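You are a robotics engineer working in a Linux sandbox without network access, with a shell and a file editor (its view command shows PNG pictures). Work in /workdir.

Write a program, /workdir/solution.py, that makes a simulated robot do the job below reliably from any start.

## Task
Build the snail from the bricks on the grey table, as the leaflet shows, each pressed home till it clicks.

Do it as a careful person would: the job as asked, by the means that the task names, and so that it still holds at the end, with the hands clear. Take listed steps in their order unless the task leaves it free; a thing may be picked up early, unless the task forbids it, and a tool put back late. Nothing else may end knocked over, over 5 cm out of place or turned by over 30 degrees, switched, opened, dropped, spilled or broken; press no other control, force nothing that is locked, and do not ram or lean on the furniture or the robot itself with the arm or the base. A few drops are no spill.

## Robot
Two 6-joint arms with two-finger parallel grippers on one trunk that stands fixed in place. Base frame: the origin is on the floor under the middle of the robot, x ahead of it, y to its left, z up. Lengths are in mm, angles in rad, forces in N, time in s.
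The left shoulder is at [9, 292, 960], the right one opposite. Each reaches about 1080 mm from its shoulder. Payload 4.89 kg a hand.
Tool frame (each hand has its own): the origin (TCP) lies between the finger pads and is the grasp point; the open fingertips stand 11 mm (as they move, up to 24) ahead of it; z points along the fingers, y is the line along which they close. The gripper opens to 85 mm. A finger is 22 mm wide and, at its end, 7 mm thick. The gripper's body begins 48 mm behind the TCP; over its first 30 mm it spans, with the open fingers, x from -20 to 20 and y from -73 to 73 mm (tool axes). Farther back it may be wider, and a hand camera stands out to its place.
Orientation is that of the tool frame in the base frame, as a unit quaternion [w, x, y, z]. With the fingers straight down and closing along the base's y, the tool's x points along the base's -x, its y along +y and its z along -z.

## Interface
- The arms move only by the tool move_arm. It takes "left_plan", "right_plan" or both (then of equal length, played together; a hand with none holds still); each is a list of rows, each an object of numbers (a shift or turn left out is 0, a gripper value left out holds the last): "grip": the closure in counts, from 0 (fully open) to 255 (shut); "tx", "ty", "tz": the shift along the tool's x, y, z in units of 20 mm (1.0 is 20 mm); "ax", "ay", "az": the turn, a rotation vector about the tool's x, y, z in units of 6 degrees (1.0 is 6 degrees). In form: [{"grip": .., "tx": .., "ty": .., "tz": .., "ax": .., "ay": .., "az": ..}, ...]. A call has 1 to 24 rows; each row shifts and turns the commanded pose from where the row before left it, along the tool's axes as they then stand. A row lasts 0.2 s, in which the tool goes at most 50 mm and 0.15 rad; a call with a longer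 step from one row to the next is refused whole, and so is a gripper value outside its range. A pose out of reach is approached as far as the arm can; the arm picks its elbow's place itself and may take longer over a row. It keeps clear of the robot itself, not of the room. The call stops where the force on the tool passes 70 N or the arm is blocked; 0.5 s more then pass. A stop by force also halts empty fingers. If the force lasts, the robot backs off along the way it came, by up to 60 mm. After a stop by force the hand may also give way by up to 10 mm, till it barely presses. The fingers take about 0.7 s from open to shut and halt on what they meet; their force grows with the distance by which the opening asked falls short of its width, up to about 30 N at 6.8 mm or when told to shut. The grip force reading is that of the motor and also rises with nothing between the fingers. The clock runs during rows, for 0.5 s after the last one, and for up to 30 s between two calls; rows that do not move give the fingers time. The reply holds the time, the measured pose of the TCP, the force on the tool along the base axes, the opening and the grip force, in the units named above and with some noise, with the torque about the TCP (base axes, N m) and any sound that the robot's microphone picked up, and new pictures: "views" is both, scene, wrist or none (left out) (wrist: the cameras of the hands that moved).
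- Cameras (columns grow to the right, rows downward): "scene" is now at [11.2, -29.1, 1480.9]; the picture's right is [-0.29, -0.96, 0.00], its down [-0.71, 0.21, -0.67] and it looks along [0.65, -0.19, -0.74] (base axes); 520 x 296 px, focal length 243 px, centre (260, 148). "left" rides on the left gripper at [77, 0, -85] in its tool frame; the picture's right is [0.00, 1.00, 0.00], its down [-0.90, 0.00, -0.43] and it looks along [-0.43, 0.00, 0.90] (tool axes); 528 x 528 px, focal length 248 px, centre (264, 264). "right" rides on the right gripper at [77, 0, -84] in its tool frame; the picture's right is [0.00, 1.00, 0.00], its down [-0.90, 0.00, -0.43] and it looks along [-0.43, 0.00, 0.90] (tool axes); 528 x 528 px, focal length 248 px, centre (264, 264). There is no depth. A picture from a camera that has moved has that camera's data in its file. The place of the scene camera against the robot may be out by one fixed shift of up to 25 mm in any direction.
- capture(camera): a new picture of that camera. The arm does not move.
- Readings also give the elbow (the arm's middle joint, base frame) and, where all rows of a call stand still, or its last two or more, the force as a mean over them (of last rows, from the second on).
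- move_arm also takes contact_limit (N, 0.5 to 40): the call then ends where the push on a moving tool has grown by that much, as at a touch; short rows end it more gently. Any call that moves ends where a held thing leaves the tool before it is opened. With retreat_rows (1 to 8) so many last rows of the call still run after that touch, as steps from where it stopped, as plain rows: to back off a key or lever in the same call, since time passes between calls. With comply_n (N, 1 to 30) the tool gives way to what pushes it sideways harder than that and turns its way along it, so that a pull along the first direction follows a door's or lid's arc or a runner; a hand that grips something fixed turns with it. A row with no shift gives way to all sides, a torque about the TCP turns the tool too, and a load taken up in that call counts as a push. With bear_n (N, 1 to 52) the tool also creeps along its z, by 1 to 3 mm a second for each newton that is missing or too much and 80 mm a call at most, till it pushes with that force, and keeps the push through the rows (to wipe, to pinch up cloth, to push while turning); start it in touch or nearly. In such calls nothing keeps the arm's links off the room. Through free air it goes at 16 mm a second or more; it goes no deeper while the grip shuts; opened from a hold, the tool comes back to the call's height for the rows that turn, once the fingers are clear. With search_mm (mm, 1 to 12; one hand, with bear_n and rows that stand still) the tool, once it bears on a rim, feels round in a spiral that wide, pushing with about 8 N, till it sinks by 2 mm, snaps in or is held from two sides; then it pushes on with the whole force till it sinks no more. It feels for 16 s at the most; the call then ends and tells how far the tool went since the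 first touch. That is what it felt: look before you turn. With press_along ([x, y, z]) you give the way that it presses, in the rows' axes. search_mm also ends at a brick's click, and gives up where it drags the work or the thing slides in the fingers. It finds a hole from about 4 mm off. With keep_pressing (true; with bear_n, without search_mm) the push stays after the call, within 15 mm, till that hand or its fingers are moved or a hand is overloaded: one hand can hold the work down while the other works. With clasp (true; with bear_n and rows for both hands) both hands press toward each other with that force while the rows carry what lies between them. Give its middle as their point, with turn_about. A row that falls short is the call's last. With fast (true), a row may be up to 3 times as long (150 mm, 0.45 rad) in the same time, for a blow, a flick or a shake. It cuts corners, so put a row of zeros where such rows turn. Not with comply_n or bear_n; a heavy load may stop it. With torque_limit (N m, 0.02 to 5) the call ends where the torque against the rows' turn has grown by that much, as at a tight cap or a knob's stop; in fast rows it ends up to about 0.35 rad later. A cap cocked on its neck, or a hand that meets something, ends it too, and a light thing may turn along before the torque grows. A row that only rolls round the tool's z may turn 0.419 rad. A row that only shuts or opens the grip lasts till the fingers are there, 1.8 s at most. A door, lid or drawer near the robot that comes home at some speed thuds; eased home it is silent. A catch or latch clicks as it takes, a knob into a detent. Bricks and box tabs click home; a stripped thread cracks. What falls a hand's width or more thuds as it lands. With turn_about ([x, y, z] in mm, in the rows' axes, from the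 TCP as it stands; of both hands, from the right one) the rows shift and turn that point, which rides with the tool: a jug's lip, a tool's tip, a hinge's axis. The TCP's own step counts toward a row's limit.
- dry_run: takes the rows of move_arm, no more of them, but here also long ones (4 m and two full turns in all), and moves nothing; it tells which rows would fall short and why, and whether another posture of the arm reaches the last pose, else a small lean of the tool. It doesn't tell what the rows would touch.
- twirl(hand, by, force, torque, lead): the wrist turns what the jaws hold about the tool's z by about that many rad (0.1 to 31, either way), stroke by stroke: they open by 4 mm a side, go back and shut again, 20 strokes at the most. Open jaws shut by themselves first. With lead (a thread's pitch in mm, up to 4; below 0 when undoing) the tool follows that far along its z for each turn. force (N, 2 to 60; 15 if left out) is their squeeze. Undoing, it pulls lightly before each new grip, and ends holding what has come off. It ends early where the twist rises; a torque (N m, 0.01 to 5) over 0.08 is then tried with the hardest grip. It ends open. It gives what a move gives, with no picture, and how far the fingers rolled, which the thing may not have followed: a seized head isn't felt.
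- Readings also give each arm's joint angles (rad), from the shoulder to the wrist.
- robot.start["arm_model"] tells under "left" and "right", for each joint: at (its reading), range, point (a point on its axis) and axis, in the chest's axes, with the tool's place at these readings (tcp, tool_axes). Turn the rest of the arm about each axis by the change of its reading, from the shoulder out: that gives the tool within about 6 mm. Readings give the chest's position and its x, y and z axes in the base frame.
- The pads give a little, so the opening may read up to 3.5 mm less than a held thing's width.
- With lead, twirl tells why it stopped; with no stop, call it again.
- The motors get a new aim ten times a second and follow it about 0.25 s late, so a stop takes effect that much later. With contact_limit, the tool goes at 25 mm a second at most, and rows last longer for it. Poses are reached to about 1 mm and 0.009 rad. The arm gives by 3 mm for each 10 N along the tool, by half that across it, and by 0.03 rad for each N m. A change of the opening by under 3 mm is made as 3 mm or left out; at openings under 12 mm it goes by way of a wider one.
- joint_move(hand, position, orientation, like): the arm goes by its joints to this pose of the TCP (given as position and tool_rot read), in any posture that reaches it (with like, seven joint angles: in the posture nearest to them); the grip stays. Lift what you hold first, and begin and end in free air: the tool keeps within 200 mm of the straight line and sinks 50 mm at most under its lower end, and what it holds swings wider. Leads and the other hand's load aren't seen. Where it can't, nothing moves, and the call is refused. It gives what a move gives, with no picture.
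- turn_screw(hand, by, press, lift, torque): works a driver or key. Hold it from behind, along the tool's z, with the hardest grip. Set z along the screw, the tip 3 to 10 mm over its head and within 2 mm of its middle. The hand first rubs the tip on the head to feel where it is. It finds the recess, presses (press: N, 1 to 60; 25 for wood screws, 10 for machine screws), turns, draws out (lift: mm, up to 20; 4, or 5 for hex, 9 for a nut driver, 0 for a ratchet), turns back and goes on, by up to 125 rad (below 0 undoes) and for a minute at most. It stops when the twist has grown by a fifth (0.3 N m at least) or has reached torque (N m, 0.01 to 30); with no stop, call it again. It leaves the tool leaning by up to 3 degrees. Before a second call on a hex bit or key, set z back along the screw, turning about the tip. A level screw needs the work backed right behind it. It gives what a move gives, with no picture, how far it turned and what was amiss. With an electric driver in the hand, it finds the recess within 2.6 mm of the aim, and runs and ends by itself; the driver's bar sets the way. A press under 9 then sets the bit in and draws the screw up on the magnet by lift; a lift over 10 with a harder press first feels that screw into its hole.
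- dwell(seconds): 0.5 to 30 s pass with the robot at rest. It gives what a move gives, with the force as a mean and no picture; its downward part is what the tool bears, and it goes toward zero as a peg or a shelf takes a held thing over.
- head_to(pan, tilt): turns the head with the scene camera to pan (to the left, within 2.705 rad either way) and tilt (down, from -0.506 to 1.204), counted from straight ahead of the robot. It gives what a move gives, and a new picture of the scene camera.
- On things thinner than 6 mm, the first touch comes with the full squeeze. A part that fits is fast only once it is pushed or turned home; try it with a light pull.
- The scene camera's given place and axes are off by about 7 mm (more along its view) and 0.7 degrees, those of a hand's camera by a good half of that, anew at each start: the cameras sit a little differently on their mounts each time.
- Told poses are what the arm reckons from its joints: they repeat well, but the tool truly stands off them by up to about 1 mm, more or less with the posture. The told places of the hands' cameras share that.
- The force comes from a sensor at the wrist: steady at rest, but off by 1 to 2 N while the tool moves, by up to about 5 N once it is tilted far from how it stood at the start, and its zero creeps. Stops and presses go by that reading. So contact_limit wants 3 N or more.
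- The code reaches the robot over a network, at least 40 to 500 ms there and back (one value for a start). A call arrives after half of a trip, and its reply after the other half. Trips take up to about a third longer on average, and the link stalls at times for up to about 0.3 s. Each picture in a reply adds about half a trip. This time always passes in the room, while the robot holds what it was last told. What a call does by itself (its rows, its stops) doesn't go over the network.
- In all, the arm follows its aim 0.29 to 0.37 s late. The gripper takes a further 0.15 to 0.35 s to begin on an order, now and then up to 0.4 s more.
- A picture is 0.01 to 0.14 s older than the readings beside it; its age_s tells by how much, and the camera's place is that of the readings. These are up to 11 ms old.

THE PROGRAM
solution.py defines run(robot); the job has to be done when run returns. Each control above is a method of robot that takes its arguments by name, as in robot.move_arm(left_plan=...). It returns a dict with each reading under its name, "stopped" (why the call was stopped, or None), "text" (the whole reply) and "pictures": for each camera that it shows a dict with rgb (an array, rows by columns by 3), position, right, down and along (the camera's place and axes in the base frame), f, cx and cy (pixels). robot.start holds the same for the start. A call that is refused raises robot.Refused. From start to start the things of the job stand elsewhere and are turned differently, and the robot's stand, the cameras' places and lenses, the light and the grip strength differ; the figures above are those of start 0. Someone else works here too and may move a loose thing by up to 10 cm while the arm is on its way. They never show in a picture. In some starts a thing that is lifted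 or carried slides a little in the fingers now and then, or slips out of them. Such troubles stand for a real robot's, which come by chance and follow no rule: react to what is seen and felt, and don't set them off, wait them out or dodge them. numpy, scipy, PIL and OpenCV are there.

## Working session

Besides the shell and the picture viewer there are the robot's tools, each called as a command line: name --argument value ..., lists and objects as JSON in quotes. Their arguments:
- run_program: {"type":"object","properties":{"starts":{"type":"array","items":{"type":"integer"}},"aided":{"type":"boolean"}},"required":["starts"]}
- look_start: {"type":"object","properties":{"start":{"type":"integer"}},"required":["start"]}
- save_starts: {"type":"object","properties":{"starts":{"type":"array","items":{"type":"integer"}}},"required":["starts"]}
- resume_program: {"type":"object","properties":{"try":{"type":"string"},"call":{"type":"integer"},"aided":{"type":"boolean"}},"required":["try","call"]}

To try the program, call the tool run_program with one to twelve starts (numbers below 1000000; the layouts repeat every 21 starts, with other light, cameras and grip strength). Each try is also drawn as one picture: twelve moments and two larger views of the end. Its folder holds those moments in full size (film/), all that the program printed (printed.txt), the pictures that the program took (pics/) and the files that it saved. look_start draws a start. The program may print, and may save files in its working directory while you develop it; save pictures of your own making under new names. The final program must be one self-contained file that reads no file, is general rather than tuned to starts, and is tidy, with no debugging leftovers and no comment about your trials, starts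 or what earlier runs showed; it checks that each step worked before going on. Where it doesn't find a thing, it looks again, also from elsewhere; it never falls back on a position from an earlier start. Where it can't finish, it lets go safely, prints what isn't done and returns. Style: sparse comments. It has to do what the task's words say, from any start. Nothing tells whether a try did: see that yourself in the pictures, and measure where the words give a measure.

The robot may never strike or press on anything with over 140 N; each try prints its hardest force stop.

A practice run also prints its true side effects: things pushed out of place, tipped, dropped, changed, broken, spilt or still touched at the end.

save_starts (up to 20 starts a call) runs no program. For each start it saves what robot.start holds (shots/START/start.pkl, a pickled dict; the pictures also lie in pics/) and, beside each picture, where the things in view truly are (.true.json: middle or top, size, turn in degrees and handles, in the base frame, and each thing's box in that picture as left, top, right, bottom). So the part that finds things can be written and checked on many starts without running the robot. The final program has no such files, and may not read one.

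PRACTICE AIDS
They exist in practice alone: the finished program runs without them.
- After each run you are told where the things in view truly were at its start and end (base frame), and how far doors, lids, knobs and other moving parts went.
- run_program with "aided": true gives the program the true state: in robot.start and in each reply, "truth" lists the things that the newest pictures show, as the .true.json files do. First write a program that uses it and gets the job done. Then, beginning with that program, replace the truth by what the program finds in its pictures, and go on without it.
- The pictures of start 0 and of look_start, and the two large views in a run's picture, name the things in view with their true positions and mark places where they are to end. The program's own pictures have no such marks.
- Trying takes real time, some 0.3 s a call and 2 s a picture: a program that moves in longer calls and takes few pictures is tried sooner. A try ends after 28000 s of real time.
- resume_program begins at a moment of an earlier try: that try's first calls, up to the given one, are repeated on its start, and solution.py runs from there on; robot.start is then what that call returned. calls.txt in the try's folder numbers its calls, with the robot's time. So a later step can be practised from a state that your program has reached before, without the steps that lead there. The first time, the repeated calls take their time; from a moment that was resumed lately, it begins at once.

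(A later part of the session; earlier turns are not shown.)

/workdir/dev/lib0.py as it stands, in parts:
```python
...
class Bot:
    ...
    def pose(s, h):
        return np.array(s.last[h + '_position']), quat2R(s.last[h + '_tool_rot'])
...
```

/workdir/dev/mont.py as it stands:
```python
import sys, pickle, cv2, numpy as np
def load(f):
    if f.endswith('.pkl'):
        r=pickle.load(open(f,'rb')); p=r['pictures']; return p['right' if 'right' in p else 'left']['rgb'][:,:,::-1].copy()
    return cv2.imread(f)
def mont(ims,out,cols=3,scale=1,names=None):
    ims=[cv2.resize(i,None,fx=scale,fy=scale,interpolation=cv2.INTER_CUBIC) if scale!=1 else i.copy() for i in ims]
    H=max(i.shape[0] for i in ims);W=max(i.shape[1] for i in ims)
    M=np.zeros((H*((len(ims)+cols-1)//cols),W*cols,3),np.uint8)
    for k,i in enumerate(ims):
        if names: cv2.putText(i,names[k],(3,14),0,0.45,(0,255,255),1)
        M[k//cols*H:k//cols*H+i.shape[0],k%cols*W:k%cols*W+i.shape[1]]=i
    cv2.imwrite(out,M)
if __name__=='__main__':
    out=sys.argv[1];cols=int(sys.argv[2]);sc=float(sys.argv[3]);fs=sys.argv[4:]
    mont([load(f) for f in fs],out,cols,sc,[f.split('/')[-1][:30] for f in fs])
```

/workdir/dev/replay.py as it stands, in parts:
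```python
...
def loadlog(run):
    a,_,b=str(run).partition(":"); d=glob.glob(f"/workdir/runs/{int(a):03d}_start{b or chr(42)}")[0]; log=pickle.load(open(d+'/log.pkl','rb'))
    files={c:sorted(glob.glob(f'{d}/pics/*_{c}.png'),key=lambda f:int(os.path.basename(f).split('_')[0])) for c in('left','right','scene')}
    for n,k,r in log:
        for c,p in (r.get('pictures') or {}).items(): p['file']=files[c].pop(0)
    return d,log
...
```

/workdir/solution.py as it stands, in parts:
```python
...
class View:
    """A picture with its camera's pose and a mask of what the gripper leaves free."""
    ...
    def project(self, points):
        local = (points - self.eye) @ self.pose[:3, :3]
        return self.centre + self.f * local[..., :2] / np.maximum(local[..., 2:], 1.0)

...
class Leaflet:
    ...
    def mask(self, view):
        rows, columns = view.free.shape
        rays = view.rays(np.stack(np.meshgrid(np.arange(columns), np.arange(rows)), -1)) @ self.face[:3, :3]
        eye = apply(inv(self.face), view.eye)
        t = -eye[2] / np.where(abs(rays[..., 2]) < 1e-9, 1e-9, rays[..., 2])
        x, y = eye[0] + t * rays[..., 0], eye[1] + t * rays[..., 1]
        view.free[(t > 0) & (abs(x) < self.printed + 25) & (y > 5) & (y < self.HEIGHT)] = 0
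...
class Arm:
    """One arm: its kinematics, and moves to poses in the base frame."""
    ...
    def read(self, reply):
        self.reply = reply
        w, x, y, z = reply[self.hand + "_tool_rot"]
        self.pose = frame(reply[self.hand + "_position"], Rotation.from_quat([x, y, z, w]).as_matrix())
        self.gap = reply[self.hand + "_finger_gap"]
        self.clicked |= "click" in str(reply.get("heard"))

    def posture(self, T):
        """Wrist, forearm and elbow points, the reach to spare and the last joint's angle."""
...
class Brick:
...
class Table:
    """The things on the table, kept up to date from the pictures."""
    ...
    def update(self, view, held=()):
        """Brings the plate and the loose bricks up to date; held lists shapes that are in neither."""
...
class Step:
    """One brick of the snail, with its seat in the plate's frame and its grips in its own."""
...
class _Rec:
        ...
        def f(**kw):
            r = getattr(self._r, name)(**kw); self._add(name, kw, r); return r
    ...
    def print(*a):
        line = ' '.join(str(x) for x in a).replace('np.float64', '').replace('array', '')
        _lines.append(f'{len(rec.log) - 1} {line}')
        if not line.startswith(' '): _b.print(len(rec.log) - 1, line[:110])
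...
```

run_program --starts '[6,16,17,18,19,3]' --aided true

```text
start 6: the program ran to its end; ended at 397 s after 167 calls; force stops 0; side effects: none; picture: runs/013_start6/film.png
truly, at the start (base frame, mm): green base plate middle [768.0, -317.0, 745.0], turned 33.0 degrees; yellow two-by-two sloped brick middle [484.0, -141.0, 752.0], turned 9.0 degrees; yellow two-by-four brick middle [963.0, -419.0, 752.0], turned -43.0 degrees; yellow two-by-three brick middle [878.0, -356.0, 752.0], turned 16.0 degrees; blue two-by-four brick middle [872.0, -496.0, 752.0], turned 112.0 degrees; yellow two-by-two brick middle [562.0, -182.0, 752.0], turned -76.0 degrees; red two-by-two brick middle [832.0, -407.0, 752.0], turned 24.0 degrees; pink two-by-two brick middle [576.0, -13.0, 752.0], turned -46.0 degrees; yellow two-by-three brick middle [756.0, 1.0, 752.0], turned 34.0 degrees; blue two-by-two sloped brick middle [688.0, -175.0, 752.0], turned 17.0 degrees; blue two-by-two sloped brick middle [584.0, -112.0, 752.0], turned -17.0 degrees; white round brick middle [618.0, -209.0, 752.0], turned -41.0 degrees
truly, at the end (base frame, mm): 
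114 tilt white round [607.0, -242.0, 756.0] 90 
127 plate blue slope [676.0, -251.0, 752.0] 0 found
140 edge blue slope [711.0, -277.0, 755.0] 16 
154 tilt pink 2x2 [546.0, -121.0, 752.0] 180 
167 tilt red 2x2 not in view

start 16: the program ran to its end; ended at 334 s after 154 calls; force stops 0; side effects: snail on the floor; snail on the floor; snail on the floor; picture: runs/013_start16/film.png
truly, at the start (base frame, mm): green base plate middle [731.0, -292.0, 745.0], turned 132.0 degrees; yellow two-by-two sloped brick middle [646.0, 74.0, 752.0], turned -24.0 degrees; yellow two-by-four brick middle [938.0, -532.0, 752.0], turned -43.0 degrees; yellow two-by-three brick middle [571.0, -251.0, 752.0], turned -171.0 degrees; blue two-by-four brick middle [923.0, -395.0, 752.0], turned -100.0 degrees; yellow two-by-two brick middle [622.0, -164.0, 752.0], turned 74.0 degrees; pink two-by-two brick middle [578.0, -60.0, 752.0], turned -88.0 degrees; yellow two-by-three brick middle [659.0, -100.0, 752.0], turned 19.0 degrees; blue two-by-two sloped brick middle [499.0, -32.0, 752.0], turned -108.0 degrees; blue two-by-two sloped brick middle [518.0, -129.0, 752.0], turned -145.0 degrees; white round brick middle [707.0, -436.0, 752.0], turned -167.0 degrees; snail leaflet middle [920.0, -181.0, 887.0], turned -45.0 degrees
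truly, at the end (base frame, mm): 
39 relocate yellow slope
90 tilt white round [643.0, -1217.0, 12.0] 180 
100 struct blue slope [809.0, -182.0, 752.0] 0 
112 again the blue slope left the fingers
122 struct yellow 2x3 [759.0, -322.0, 758.0] 0 
135 tilt pink 2x2 not in view
144 edge yellow 2x2 not in view
154 tilt blue 2x4 not in view

start 17: the program ran to its end; ended at 481 s after 180 calls; force stops 0; side effects: none; picture: runs/013_start17/film.png
truly, at the start (base frame, mm): green base plate middle [789.0, -368.0, 745.0], turned -130.0 degrees; yellow two-by-two sloped brick middle [582.0, -145.0, 752.0], turned 127.0 degrees; yellow two-by-four brick middle [936.0, -478.0, 752.0], turned -49.0 degrees; yellow two-by-three brick middle [760.0, -211.0, 752.0], turned 171.0 degrees; blue two-by-four brick middle [949.0, -608.0, 752.0], turned 32.0 degrees; yellow two-by-two brick middle [668.0, -184.0, 752.0], turned -12.0 degrees; red two-by-two brick middle [1086.0, -455.0, 752.0], turned 142.0 degrees; pink two-by-two brick middle [634.0, -109.0, 752.0], turned -169.0 degrees; yellow two-by-three brick middle [755.0, -13.0, 752.0], turned 16.0 degrees; blue two-by-two sloped brick middle [582.0, 0.0, 752.0], turned -84.0 degrees; blue two-by-two sloped brick middle [668.0, -351.0, 752.0], turned 109.0 degrees; white round brick middle [630.0, -229.0, 752.0], turned 59.0 degrees
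truly, at the end (base frame, mm): green base plate middle [844.0, -451.0, 745.0], turned -131.0 degrees; yellow two-by-two sloped brick middle [801.0, -499.0, 758.0], turned -132.0 degrees; yellow two-by-four brick middle [833.0, -463.0, 758.0], turned -131.0 degrees; yellow two-by-three brick middle [870.0, -421.0, 758.0], turned -131.0 degrees; blue two-by-four brick middle [833.0, -463.0, 777.0], turned 49.0 degrees; yellow two-by-two brick middle [876.0, -415.0, 777.0], turned -41.0 degrees; pink two-by-two brick middle [774.0, -336.0, 752.0], turned -25.0 degrees; yellow two-by-three brick middle [696.0, -34.0, 764.0], turned -26.0 degrees; blue two-by-two sloped brick middle [840.0, -282.0, 752.0], turned -108.0 degrees; blue two-by-two sloped brick middle [1088.0, -508.0, 756.0], turned 150.0 degrees; white round brick middle [645.0, -275.0, 752.0], turned -101.0 degrees; snail leaflet middle [970.0, -217.0, 887.0], turned -44.0 degrees
5 again: the plate has moved
119 flip white round [645.0, -275.0, 752.0] 180 
133 struct blue slope [1088.0, -508.0, 756.0] 90 
148 struct blue slope [840.0, -282.0, 752.0] 0 found
161 tilt yellow 2x3 [696.0, -34.0, 764.0] 90 
176 plate pink 2x2 [774.0, -336.0, 752.0] 180

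start 18: the program crashed; ended at 242 s after 115 calls; force stops 1, the hardest at 220 N; side effects: pressed on grey table with the arm or base; pressed on wallx- with the arm or base; picture: runs/013_start18/film.png
truly, at the start (base frame, mm): green base plate middle [796.0, -305.0, 745.0], turned 135.0 degrees; yellow two-by-two sloped brick middle [690.0, -360.0, 752.0], turned -180.0 degrees; yellow two-by-four brick middle [647.0, -263.0, 752.0], turned 37.0 degrees; yellow two-by-three brick middle [629.0, -167.0, 752.0], turned 62.0 degrees; blue two-by-four brick middle [1027.0, -467.0, 752.0], turned 62.0 degrees; yellow two-by-two brick middle [528.0, -35.0, 752.0], turned -57.0 degrees; red two-by-two brick middle [920.0, -603.0, 752.0], turned -176.0 degrees; pink two-by-two brick middle [569.0, -243.0, 752.0], turned 50.0 degrees; yellow two-by-three brick middle [900.0, -463.0, 752.0], turned 9.0 degrees; blue two-by-two sloped brick middle [557.0, -155.0, 752.0], turned -120.0 degrees; blue two-by-two sloped brick middle [490.0, -178.0, 752.0], turned -126.0 degrees; white round brick middle [671.0, -59.0, 752.0], turned 57.0 degrees
truly, at the end (base frame, mm): green base plate middle [798.0, -305.0, 745.0], turned 135.0 degrees; yellow two-by-two sloped brick middle [754.0, -260.0, 758.0], turned 135.0 degrees; yellow two-by-four brick middle [787.0, -294.0, 758.0], turned 135.0 degrees; yellow two-by-three brick middle [629.0, -167.0, 752.0], turned 62.0 degrees; blue two-by-four brick middle [787.0, -294.0, 777.0], turned 135.0 degrees; yellow two-by-two brick middle [832.0, -339.0, 777.0], turned -45.0 degrees; red two-by-two brick middle [920.0, -603.0, 752.0], turned -176.0 degrees; pink two-by-two brick middle [569.0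, -243.0, 752.0], turned 50.0 degrees; yellow two-by-three brick middle [827.0, -334.0, 758.0], turned -45.0 degrees; blue two-by-two sloped brick middle [557.0, -155.0, 752.0], turned -120.0 degrees; blue two-by-two sloped brick middle [490.0, -178.0, 752.0], turned -126.0 degrees; white round brick middle [870.0, -68.0, 759.0], turned 41.0 degrees; snail leaflet middle [971.0, -252.0, 887.0], turned -47.0 degrees
65 relocate blue 2x4
112 again the arm was stopped: stopped in row 1 (right hand): the arm was blocked (forearm on something outside); 
114 again the arm was stopped: stopped in row 2 (right hand): the arm was blocked (forearm on something outside); 
Traceback (most recent call last):
  File "solution.py", line 1408, in run
    B.take(brick, *g[0])
    ~~~~~~^^^^^^^^^^^^^^
  File "solution.py", line 1092, in take
    self.travel(backed(T, 38), gap=opening, look=True)
    ~~~~~~~~~~~^^^^^^^^^^^^^^^^^^^^^^^^^^^^^^^^^^^^^^^
  File "solution.py", line 807, in travel
    self.move(poses, gap=gap, look=look)
    ~~~~~~~~~^^^^^^^^^^^^^^^^^^^^^^^^^^^
  File "solution.py", line 792, in move
    raise Mishap("the arm was stopped: " + stopped)
<run_path>.Mishap: the arm was stopped: stopped in row 2 (right hand): the arm was blocked (forearm on something outside); the commanded pose is now the measured one

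During handling of the above exception, another exception occurred:

Traceback (most recent call last):
  File "solution.py", line 1463, in run
    try: _run(rec)
         ~~~~^^^^^
  File "solution.py", line 1437, in run
    B.shift(raised(arm.aim, 40))
    ~~~~~~~^^^^^^^^^^^^^^^^^^^^^
  File "solution.py", line 801, in shift
    return self.move(self.arm.between(self.arm.aim, goal, step), **options)
           ~~~~~~~~~^^^^^^^^^^^^^^^^^^^^^^^^^^^^^^^^^^^^^^^^^^^^^^^^^^^^^^^
  File "solution.py", line 792, in move
    raise Mishap("the arm was stopped: " + stopped)
<run_path>.Mishap: the arm was stopped: stopped in row 1 (right hand): the arm was blocked (forearm on something outside); the commanded pose is now the measured one

start 19: the program ran to its end; ended at 448 s after 200 calls; force stops 0; side effects: none; picture: runs/013_start19/film.png
truly, at the start (base frame, mm): green base plate middle [830.0, -290.0, 745.0], turned -60.0 degrees; yellow two-by-two sloped brick middle [739.0, -187.0, 752.0], turned 133.0 degrees; yellow two-by-four brick middle [978.0, -482.0, 752.0], turned -104.0 degrees; yellow two-by-three brick middle [525.0, -99.0, 752.0], turned 87.0 degrees; blue two-by-four brick middle [1034.0, -604.0, 752.0], turned 115.0 degrees; yellow two-by-two brick middle [616.0, -134.0, 752.0], turned -40.0 degrees; red two-by-two brick middle [752.0, -374.0, 752.0], turned 137.0 degrees; pink two-by-two brick middle [610.0, -264.0, 752.0], turned 161.0 degrees; yellow two-by-three brick middle [852.0, -476.0, 752.0], turned 160.0 degrees; blue two-by-two sloped brick middle [444.0, 7.0, 752.0], turned -43.0 degrees; blue two-by-two sloped brick middle [698.0, -328.0, 752.0], turned -12.0 degrees; white round brick middle [672.0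, -382.0, 752.0], turned 64.0 degrees
truly, at the end (base frame, mm): 
19 relocate yellow 2x4
47 hard top True -0.4
85 relocate blue 2x4
125 flip white round [845.0, -406.0, 756.0] 90 
138 tilt blue slope [714.0, -312.0, 746.0] 140 
151 roll blue slope [647.0, -229.0, 746.0] 140 
165 struct yellow 2x3 [852.0, -326.0, 758.0] 0 
178 tilt pink 2x2 [629.0, -260.0, 756.0] 90 
191 tilt red 2x2 not in view
200 roll yellow 2x2 not in view

start 3: the program ran to its end; ended at 385 s after 174 calls; force stops 1, the hardest at 70 N; side effects: none; picture: runs/013_start3/film.png
truly, at the start (base frame, mm): green base plate middle [786.0, -321.0, 745.0], turned 132.0 degrees; yellow two-by-two sloped brick middle [759.0, -421.0, 752.0], turned 23.0 degrees; yellow two-by-four brick middle [1091.0, -561.0, 752.0], turned -89.0 degrees; yellow two-by-three brick middle [655.0, -261.0, 752.0], turned 85.0 degrees; blue two-by-four brick middle [821.0, -490.0, 752.0], turned -115.0 degrees; yellow two-by-two brick middle [727.0, -141.0, 752.0], turned 117.0 degrees; red two-by-two brick middle [914.0, -397.0, 752.0], turned -124.0 degrees; pink two-by-two brick middle [640.0, -172.0, 752.0], turned -158.0 degrees; yellow two-by-three brick middle [592.0, -220.0, 752.0], turned -46.0 degrees; blue two-by-two sloped brick middle [792.0, -197.0, 752.0], turned 30.0 degrees; blue two-by-two sloped brick middle [459.0, -104.0, 752.0], turned -25.0 degrees; white round brick middle [551.0, -63.0, 752.0], turned -8.0 degrees
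truly, at the end (base frame, mm): green base plate middle [753.0, -165.0, 745.0], turned 126.0 degrees; yellow two-by-two sloped brick middle [716.0, -114.0, 758.0], turned 126.0 degrees; yellow two-by-four brick middle [744.0, -153.0, 758.0], turned -54.0 degrees; yellow two-by-three brick middle [777.0, -198.0, 758.0], turned -54.0 degrees; blue two-by-four brick middle [744.0, -153.0, 777.0], turned -54.0 degrees; yellow two-by-two brick middle [704.0, -83.0, 752.0], turned 126.0 degrees; red two-by-two brick middle [698.0, -340.0, 756.0], turned -25.0 degrees; pink two-by-two brick middle [750.0, -144.0, 801.0], turned 35.0 degrees; yellow two-by-three brick middle [657.0, -303.0, 752.0], turned 19.0 degrees; blue two-by-two sloped brick middle [667.0, -237.0, 756.0], turned 36.0 degrees; blue two-by-two sloped brick middle [524.0, -224.0, 752.0], turned -95.0 degrees; white round brick middle [504.0, -107.0, 756.0], turned -102.0 degrees; snail leaflet middle [945.0, -201.0, 887.0], turned -47.0 degrees
18 relocate yellow 2x4
100 tilt white round [504.0, -107.0, 756.0] 90 
114 tilt blue slope [667.0, -237.0, 756.0] 90 
128 flip blue slope [524.0, -224.0, 752.0] 0 found
141 roll yellow 2x3 [657.0, -303.0, 752.0] 0 found
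154 struct pink 2x2 [783.0, -319.0, 801.0] 0 
167 plate red 2x2 [698.0, -340.0, 756.0] 90 
173 again the yellow 2x2 is not where it was
```

```bash
cd /workdir && python - <<'EOF'
import sys; sys.path[:0]=['/workdir/dev']
from replay import *
import solution as S
np.set_printoptions(precision=2,suppress=True,linewidth=200)
for run,ks in (('13:18',range(103,116)),('13:3',None)):
    d,log=loadlog(run)
    class R: start=log[0][2]
    arm=S.Arm(R,'right')
    for k in ks or [k for k,l in enumerate(log) if l[2].get('stopped') and 'changed by' not in l[2]['stopped']]:
        r=log[k][2]; arm.read(r); ch,sp,spin=arm.posture(arm.pose)
        print(k,len(log[k][1].get('right_plan',[])),r['right_position'],'z',arm.pose[:3,2],np.array(r['right_joint angles']),'elbow',r['right_elbow'],ch[3],'spin',round(spin,2),(r.get('stopped') or '')[:100])
print(log[0][2]['arm_model']['right']['range'])
EOF
```

```text
103 2 [832.9, -340.0, 795.7] z [-0.01  0.   -1.  ] [-0.07  0.87  0.    1.22  2.08  1.57  0.72] elbow [385.9, -435.8, 1233.2] [ 385.72 -435.95 1232.31] spin 0.72 
104 1 [832.6, -340.1, 823.2] z [-0.01  0.   -1.  ] [-0.07  0.84  0.    1.2   2.04  1.57  0.72] elbow [376.0, -434.9, 1243.0] [ 376.43 -435.34 1243.09] spin 0.72 
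105 17 [669.8, -60.0, 806.3] z [ 0.   -0.01 -1.  ] [0.35 0.72 0.   1.49 2.21 1.58 0.92] elbow [319.9, -319.1, 1279.9] [ 320.28 -318.76 1280.28] spin 0.92 
106 1 [669.7, -59.9, 789.8] z [-0. -0. -1.] [0.34 0.74 0.   1.49 2.23 1.57 0.91] elbow [328.0, -316.9, 1273.0] [ 328.06 -316.53 1273.07] spin 0.91 
107 6 [670.5, -60.1, 770.0] z [-0. -0. -1.] [0.34 0.77 0.   1.5  2.26 1.57 0.91] elbow [336.8, -314.0, 1264.0] [ 336.98 -313.55 1264.17] spin 0.91 
108 1 [670.5, -59.9, 770.1] z [-0. -0. -1.] [0.34 0.77 0.   1.5  2.27 1.57 0.91] elbow [337.0, -314.0, 1265.0] [ 336.73 -313.61 1264.41] spin 0.91 
109 2 [670.3, -60.0, 808.0] z [-0. -0. -1.] [0.34 0.72 0.   1.48 2.2  1.57 0.91] elbow [321.0, -319.9, 1281.1] [ 320.4  -319.44 1280.39] spin 0.91 
110 23 [613.6, -79.7, 799.4] z [ 0.6  -0.71 -0.38] [ 0.69  0.91  0.    1.68  2.62  2.75 -1.56] elbow [313.9, -201.1, 1222.1] [ 313.99 -200.94 1221.01] spin -1.56 
111 1 [725.9, -46.0, 877.4] z [ 0.69 -0.72 -0.06] [ 0.65  1.29  0.    1.06  3.41  3.   -1.88] elbow [382.0, -168.9, 1076.9] [ 379.16 -168.01 1083.5 ] spin -1.91 stopped in row 1 (right hand): the force on the tool passed its limit at 220 N (the readings are fro
112 1 [799.3, -82.7, 921.9] z [ 0.71 -0.69  0.12] [ 0.55  1.63  0.    0.29  3.96  2.86 -2.71] elbow [417.9, -192.1, 935.9] [ 418.28 -192.25  941.26] spin -2.71 stopped in row 1 (right hand): the arm was blocked (forearm on something outside); the commanded pos
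113 1 [800.7, -82.6, 962.1] z [ 0.71 -0.69  0.12] [ 0.55  1.53  0.    0.39  3.96  2.86 -2.71] elbow [418.9, -193.0, 978.0] [ 418.39 -192.57  980.44] spin -2.7 
114 14 [811.2, -85.3, 964.0] z [ 0.74 -0.65  0.17] [ 0.53  1.54  0.    0.4   4.01  2.77 -2.76] elbow [423.0, -199.1, 974.0] [ 422.38 -198.9   979.3 ] spin -2.76 stopped in row 2 (right hand): the arm was blocked (forearm on something outside); the commanded pos
115 1 [813.4, -84.5, 966.4] z [ 0.74 -0.65  0.17] [ 0.53  1.54  0.    0.39  4.01  2.77 -2.78] elbow [423.0, -198.9, 973.1] [ 422.68 -199.    974.31] spin -2.78 stopped in row 1 (right hand): the arm was blocked (forearm on something outside); the commanded pos
42 17 [775.8, -309.8, 793.7] z [ 0. -0. -1.] [-0.03  0.77  0.    1.44  2.2   1.58  0.81] elbow [355.0, -422.1, 1266.1] [ 354.46 -422.41 1266.39] spin 0.81 stopped in row 13 (right hand): the force on the tool passed its limit at 70 N (the readings are fro
[[-2.96706, 2.96706], [-1.65806, 1.95477], [0.0, 0.0], [0.03491, 2.86234], [-1.15192, 4.76475], [-2.96706, 2.96706], [-3.05433, 3.05433]]
```

View /workdir/runs/013_start18/film.png

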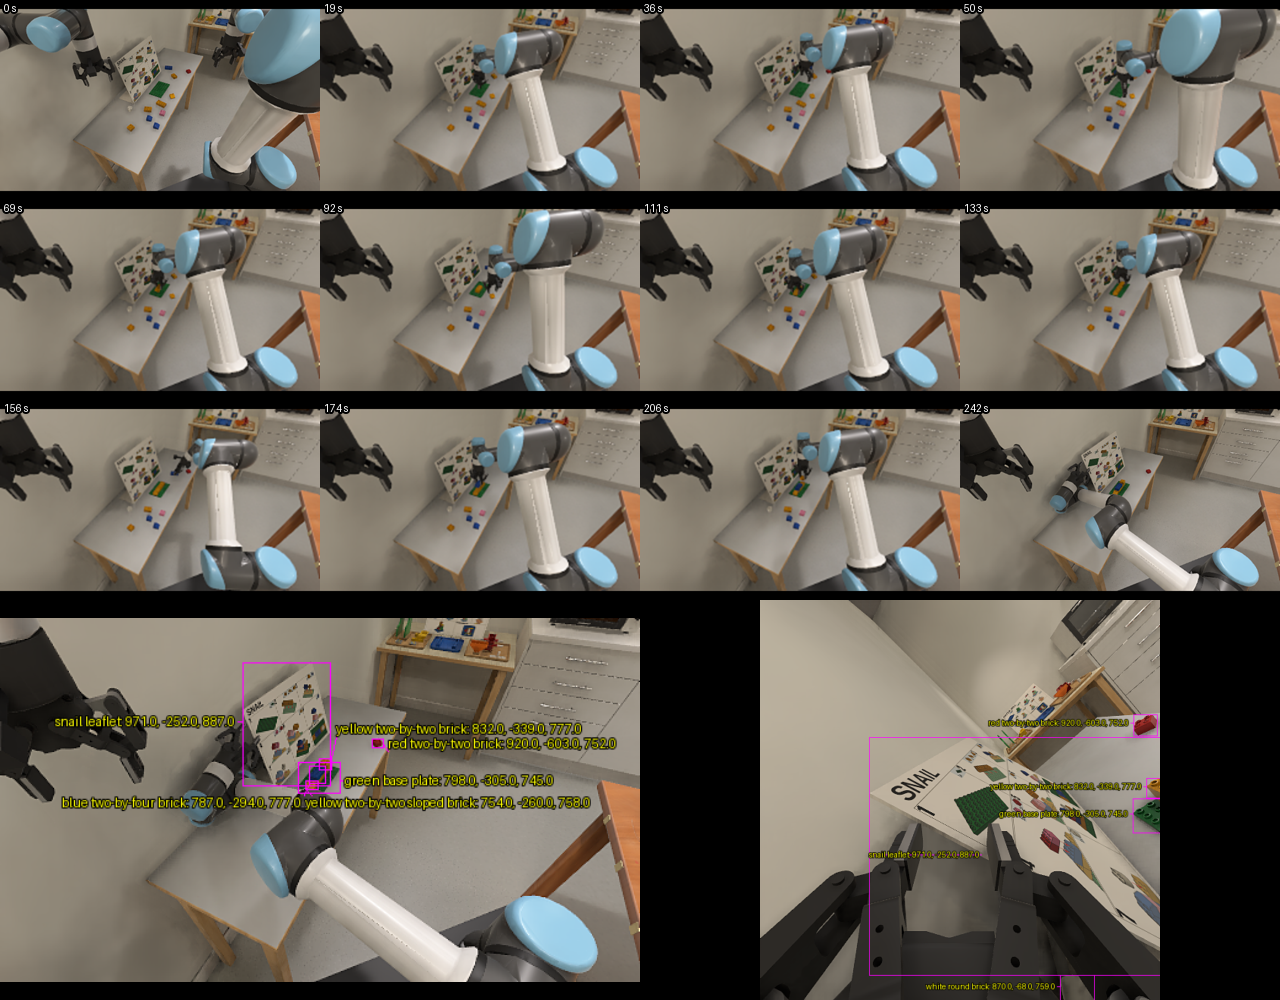

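```bash
cd /workdir && python dev/replay.py calls 13:3 36 47; python - <<'EOF'
import sys; sys.path[:0]=['/workdir/dev']
from replay import *
d,log=loadlog('13:3'); print(log[42][2]['stopped'])
EOF
sed -n 1,14p runs/013_start3/full.txt; grep -n -B8 -A3 "hard top" runs/013_start19/full.txt;  python dev/replay.py calls 13:19 42 50; for r in runs/013*; do echo $r $(grep -c "press True" $r/full.txt) $(grep -c "press False" $r/full.txt) $(grep -c wiggle $r/full.txt) $(grep -c "top False" $r/full.txt); done; grep -h wiggle runs/013*/full.txt; grep -h "top True" runs/012*/full.txt | wc -l
```

```text
36 move 7 5 [775.3, -309.6, 784.9] 31.7 [-0.4, -0.2, 0.3]   PIC
37 move 1 [775.0, -309.6, 782.8] 31.7 [-0.5, -0.3, 0.4]   
38 move 12 14 [775.4, -309.6, 779.5] 31.7 [-0.2, -0.2, 1.2]  ght hand): the force on the tool changed by as muc PIC
39 move 1 g 117 [775.3, -309.6, 779.5] 46.8 [0.0, -0.4, 0.4]   
40 move 1 [775.1, -309.5, 809.8] 46.8 [-0.4, 0.0, 0.3]   
41 move 1 g 255 [775.1, -310.0, 808.9] 0.0 [0.3, -0.1, 0.2]   
42 move 17 38 [775.8, -309.8, 793.7] 0.0 [0.7, 0.4, 2.6] click ight hand): the force on the tool passed its limit 
43 move 1 [774.6, -309.3, 804.7] 0.0 [0.6, -0.2, 0.1]   
44 move 2 g 117 [774.7, -309.3, 804.8] 46.4 [0.5, 0.1, -0.1]   PIC
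45 move 1 [774.5, -309.7, 833.2] 46.4 [0.0, -0.1, -0.1]   
46 move 10 g 117 [754.9, -423.1, 808.6] 46.4 [-0.3, 0.0, 0.2]   PIC
stopped in row 13 (right hand): the force on the tool passed its limit at 70 N (the readings are from after the stop); the commanded pose is now the measured one
18 relocate yellow 2x4
24    hold [-0.53  0.28  0.16] [-0.34  0.47 -0.02]
28  take yellow 2x4 71.4
34    hold [-0.44 -0.24  0.27] [ 0.1   0.26 -0.28]
36    hold [-0.08  0.25 -0.  ] [0.15 0.31 0.08]
37    hover (([-0.31,  0.06,  6.31]), (0.47))
38    press False (([0.09, 0.06, 3.01]), (0.28))
38    measure False True (([-0.06,  0.24,  3.16]), (0.29))
42    top True -0.0
44    measure True True (([0.13, 0.06, 0.  ]), (0.14))
45  take yellow slope 105.0
51    hold [ 1.35  0.3  -0.4 ] [-0.07 -0.29 -0.35]
53    hold [ 0.52  0.07 -0.66] [-0.08 -0.94 -0.32]
54    hover (([-0.2 , -0.34,  7.09]), (0.41))
2-25    hold [-0.12 -0.23  0.79] [ 0.3  -0.56  0.36]
3-29  take yellow 2x4 76.2
4-35    hold [-0.1  -0.41  0.32] [ 0.21 -0.62 -0.07]
5-37    hold [-0.01  0.36 -0.04] [ 0.27 -0.16  0.1 ]
6-41    hover (([-0.41,  0.28,  6.12]), (0.5))
7-42    press False (([-0.26,  0.45,  2.92]), (0.52))
8-42    measure False True (([ 0.14, -0.07,  3.05]), (0.27))
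9-46    top False 0.1
10:47 hard top True -0.4
11-49    measure True True (([ 0.03,  0.11, -0.  ]), (0.17))
12-50  take yellow slope 117.3
13-56    hold [ 0.07  0.77 -0.76] [ 0.05 -1.31  0.34]
42 move 12 14 [821.3, -273.8, 779.0] 31.7 [-0.4, 0.7, 1.1]  ght hand): the force on the tool changed by as muc PIC
43 move 1 g 117 [821.3, -273.8, 779.1] 46.8 [-0.6, 0.9, 0.4]   
44 move 1 [821.6, -274.0, 808.7] 46.3 [-0.5, 0.5, 0.2]   
45 move 1 g 255 [821.6, -273.7, 808.7] 0.0 [-0.6, 0.1, -0.2]   
46 move 17 38 [822.4, -273.6, 793.0] 0.0 [-0.6, 1.4, 3.9]  ight hand): the force on the tool changed by as mu 
47 move 12 52 [822.1, -274.0, 792.5] 0.0 [-13.9, -1.9, 51.4] click  
48 move 1 [823.1, -273.9, 792.4] 0.0 [-0.6, -0.8, 27.6]   
49 move 2 g 117 [823.8, -274.2, 792.8] 46.0 [-0.3, 0.8, 0.0]   PIC
runs/013_start16 1 2 2 0
runs/013_start17 2 3 0 0
runs/013_start18 2 3 1 0
runs/013_start19 0 4 2 1
runs/013_start3 1 3 0 0
runs/013_start6 2 3 0 0
32    wiggle False 3.2 (([ 0.86, -0.34,  3.29]), (0.99))
74    wiggle False 3.2 (([ 0.86, -0.37,  3.2 ]), (0.95))
29    wiggle False 3.0 (([ 1.16, -0.8 ,  2.86]), (1.42))
61    wiggle False 3.4 (([ 0.89, -0.52,  3.18]), (1.2))
107    wiggle False 2.7 (([0.63, 0.39, 2.88]), (0.79))
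41
```

```bash
cd /workdir && cat > dev/cases.py <<'EOF'
import sys, pickle, glob; sys.path[:0]=['/workdir/dev','/workdir']
import numpy as np, cv2
from mont import mont
import solution as S
np.set_printoptions(precision=2,suppress=True,linewidth=200)
cases=[dict(c,run=f.split('/')[-2]) for f in sorted(glob.glob('/workdir/runs/*/cases.pkl')) for c in pickle.load(open(f,'rb'))]
cases=[c for c in cases if len(c['views'])>=4 and c['truth']['centre'][2]>700]
def setup(c):
    t=S.Table(); t.level=c['level']; t.plate=c['plate']; t.ground=list(c['ground'])
    t.leaflet=object.__new__(S.Leaflet); t.leaflet.__dict__.update(c['leaflet'])
    for (col,kind,pose),e in zip(c['built'],S.SNAIL):
        s=S.Step(*e); s.pose=pose; t.built.append(s)
    t.loose=[S.Brick(*b) for b in c['loose']]
    views=[]
    for pic,tool,gap in c['views']:
        v=S.View(pic,c['mount'],tool,gap); t.leaflet.mask(v); views.append(v)
    return t,views
def crop(v,p,half=45,k=2,im=None):
    im=v.rgb[:,:,::-1].astype(np.uint8) if im is None else im
    x,y=v.project(np.array(p,float))
    return cv2.resize(cv2.getRectSubPix(im,(2*half,2*half),(float(round(x))-0.5,float(round(y))-0.5)),None,fx=k,fy=k,interpolation=cv2.INTER_CUBIC)
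if __name__=='__main__':
    ims=[];names=[]
    for i,c in enumerate(cases):
        print(i,c['run'],c['mode'],c['colour'],c['kind'],c['truth']['centre'],c['truth']['tilt'],len(c['views']))
        t,views=setup(c)
        for j in range(5): ims.append(crop(views[min(j,len(views)-1)],c['truth']['centre'],32,2)); names.append(str(i))
    mont(ims,'/workdir/pics/m1.png',10,1,names)
EOF
python dev/cases.py
```

```text
0 013_start16 struct blue slope [809.0, -182.0, 752.0] 0 5
1 013_start16 struct yellow 2x3 [759.0, -322.0, 758.0] 0 5
2 013_start17 flip white round [645.0, -275.0, 752.0] 180 5
3 013_start17 struct blue slope [1088.0, -508.0, 756.0] 90 5
4 013_start17 struct blue slope [840.0, -282.0, 752.0] 0 5
5 013_start17 tilt yellow 2x3 [696.0, -34.0, 764.0] 90 5
6 013_start17 plate pink 2x2 [774.0, -336.0, 752.0] 180 5
7 013_start19 flip white round [845.0, -406.0, 756.0] 90 5
8 013_start19 tilt blue slope [714.0, -312.0, 746.0] 140 5
9 013_start19 roll blue slope [647.0, -229.0, 746.0] 140 5
10 013_start19 struct yellow 2x3 [852.0, -326.0, 758.0] 0 5
11 013_start19 tilt pink 2x2 [629.0, -260.0, 756.0] 90 5
12 013_start3 tilt white round [504.0, -107.0, 756.0] 90 5
13 013_start3 tilt blue slope [667.0, -237.0, 756.0] 90 5
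14 013_start3 flip blue slope [524.0, -224.0, 752.0] 0 5
15 013_start3 roll yellow 2x3 [657.0, -303.0, 752.0] 0 5
16 013_start3 struct pink 2x2 [783.0, -319.0, 801.0] 0 5
17 013_start3 plate red 2x2 [698.0, -340.0, 756.0] 90 5
18 013_start6 tilt white round [607.0, -242.0, 756.0] 90 5
19 013_start6 plate blue slope [676.0, -251.0, 752.0] 0 5
20 013_start6 edge blue slope [711.0, -277.0, 755.0] 16 5
21 013_start6 tilt pink 2x2 [546.0, -121.0, 752.0] 180 5
```

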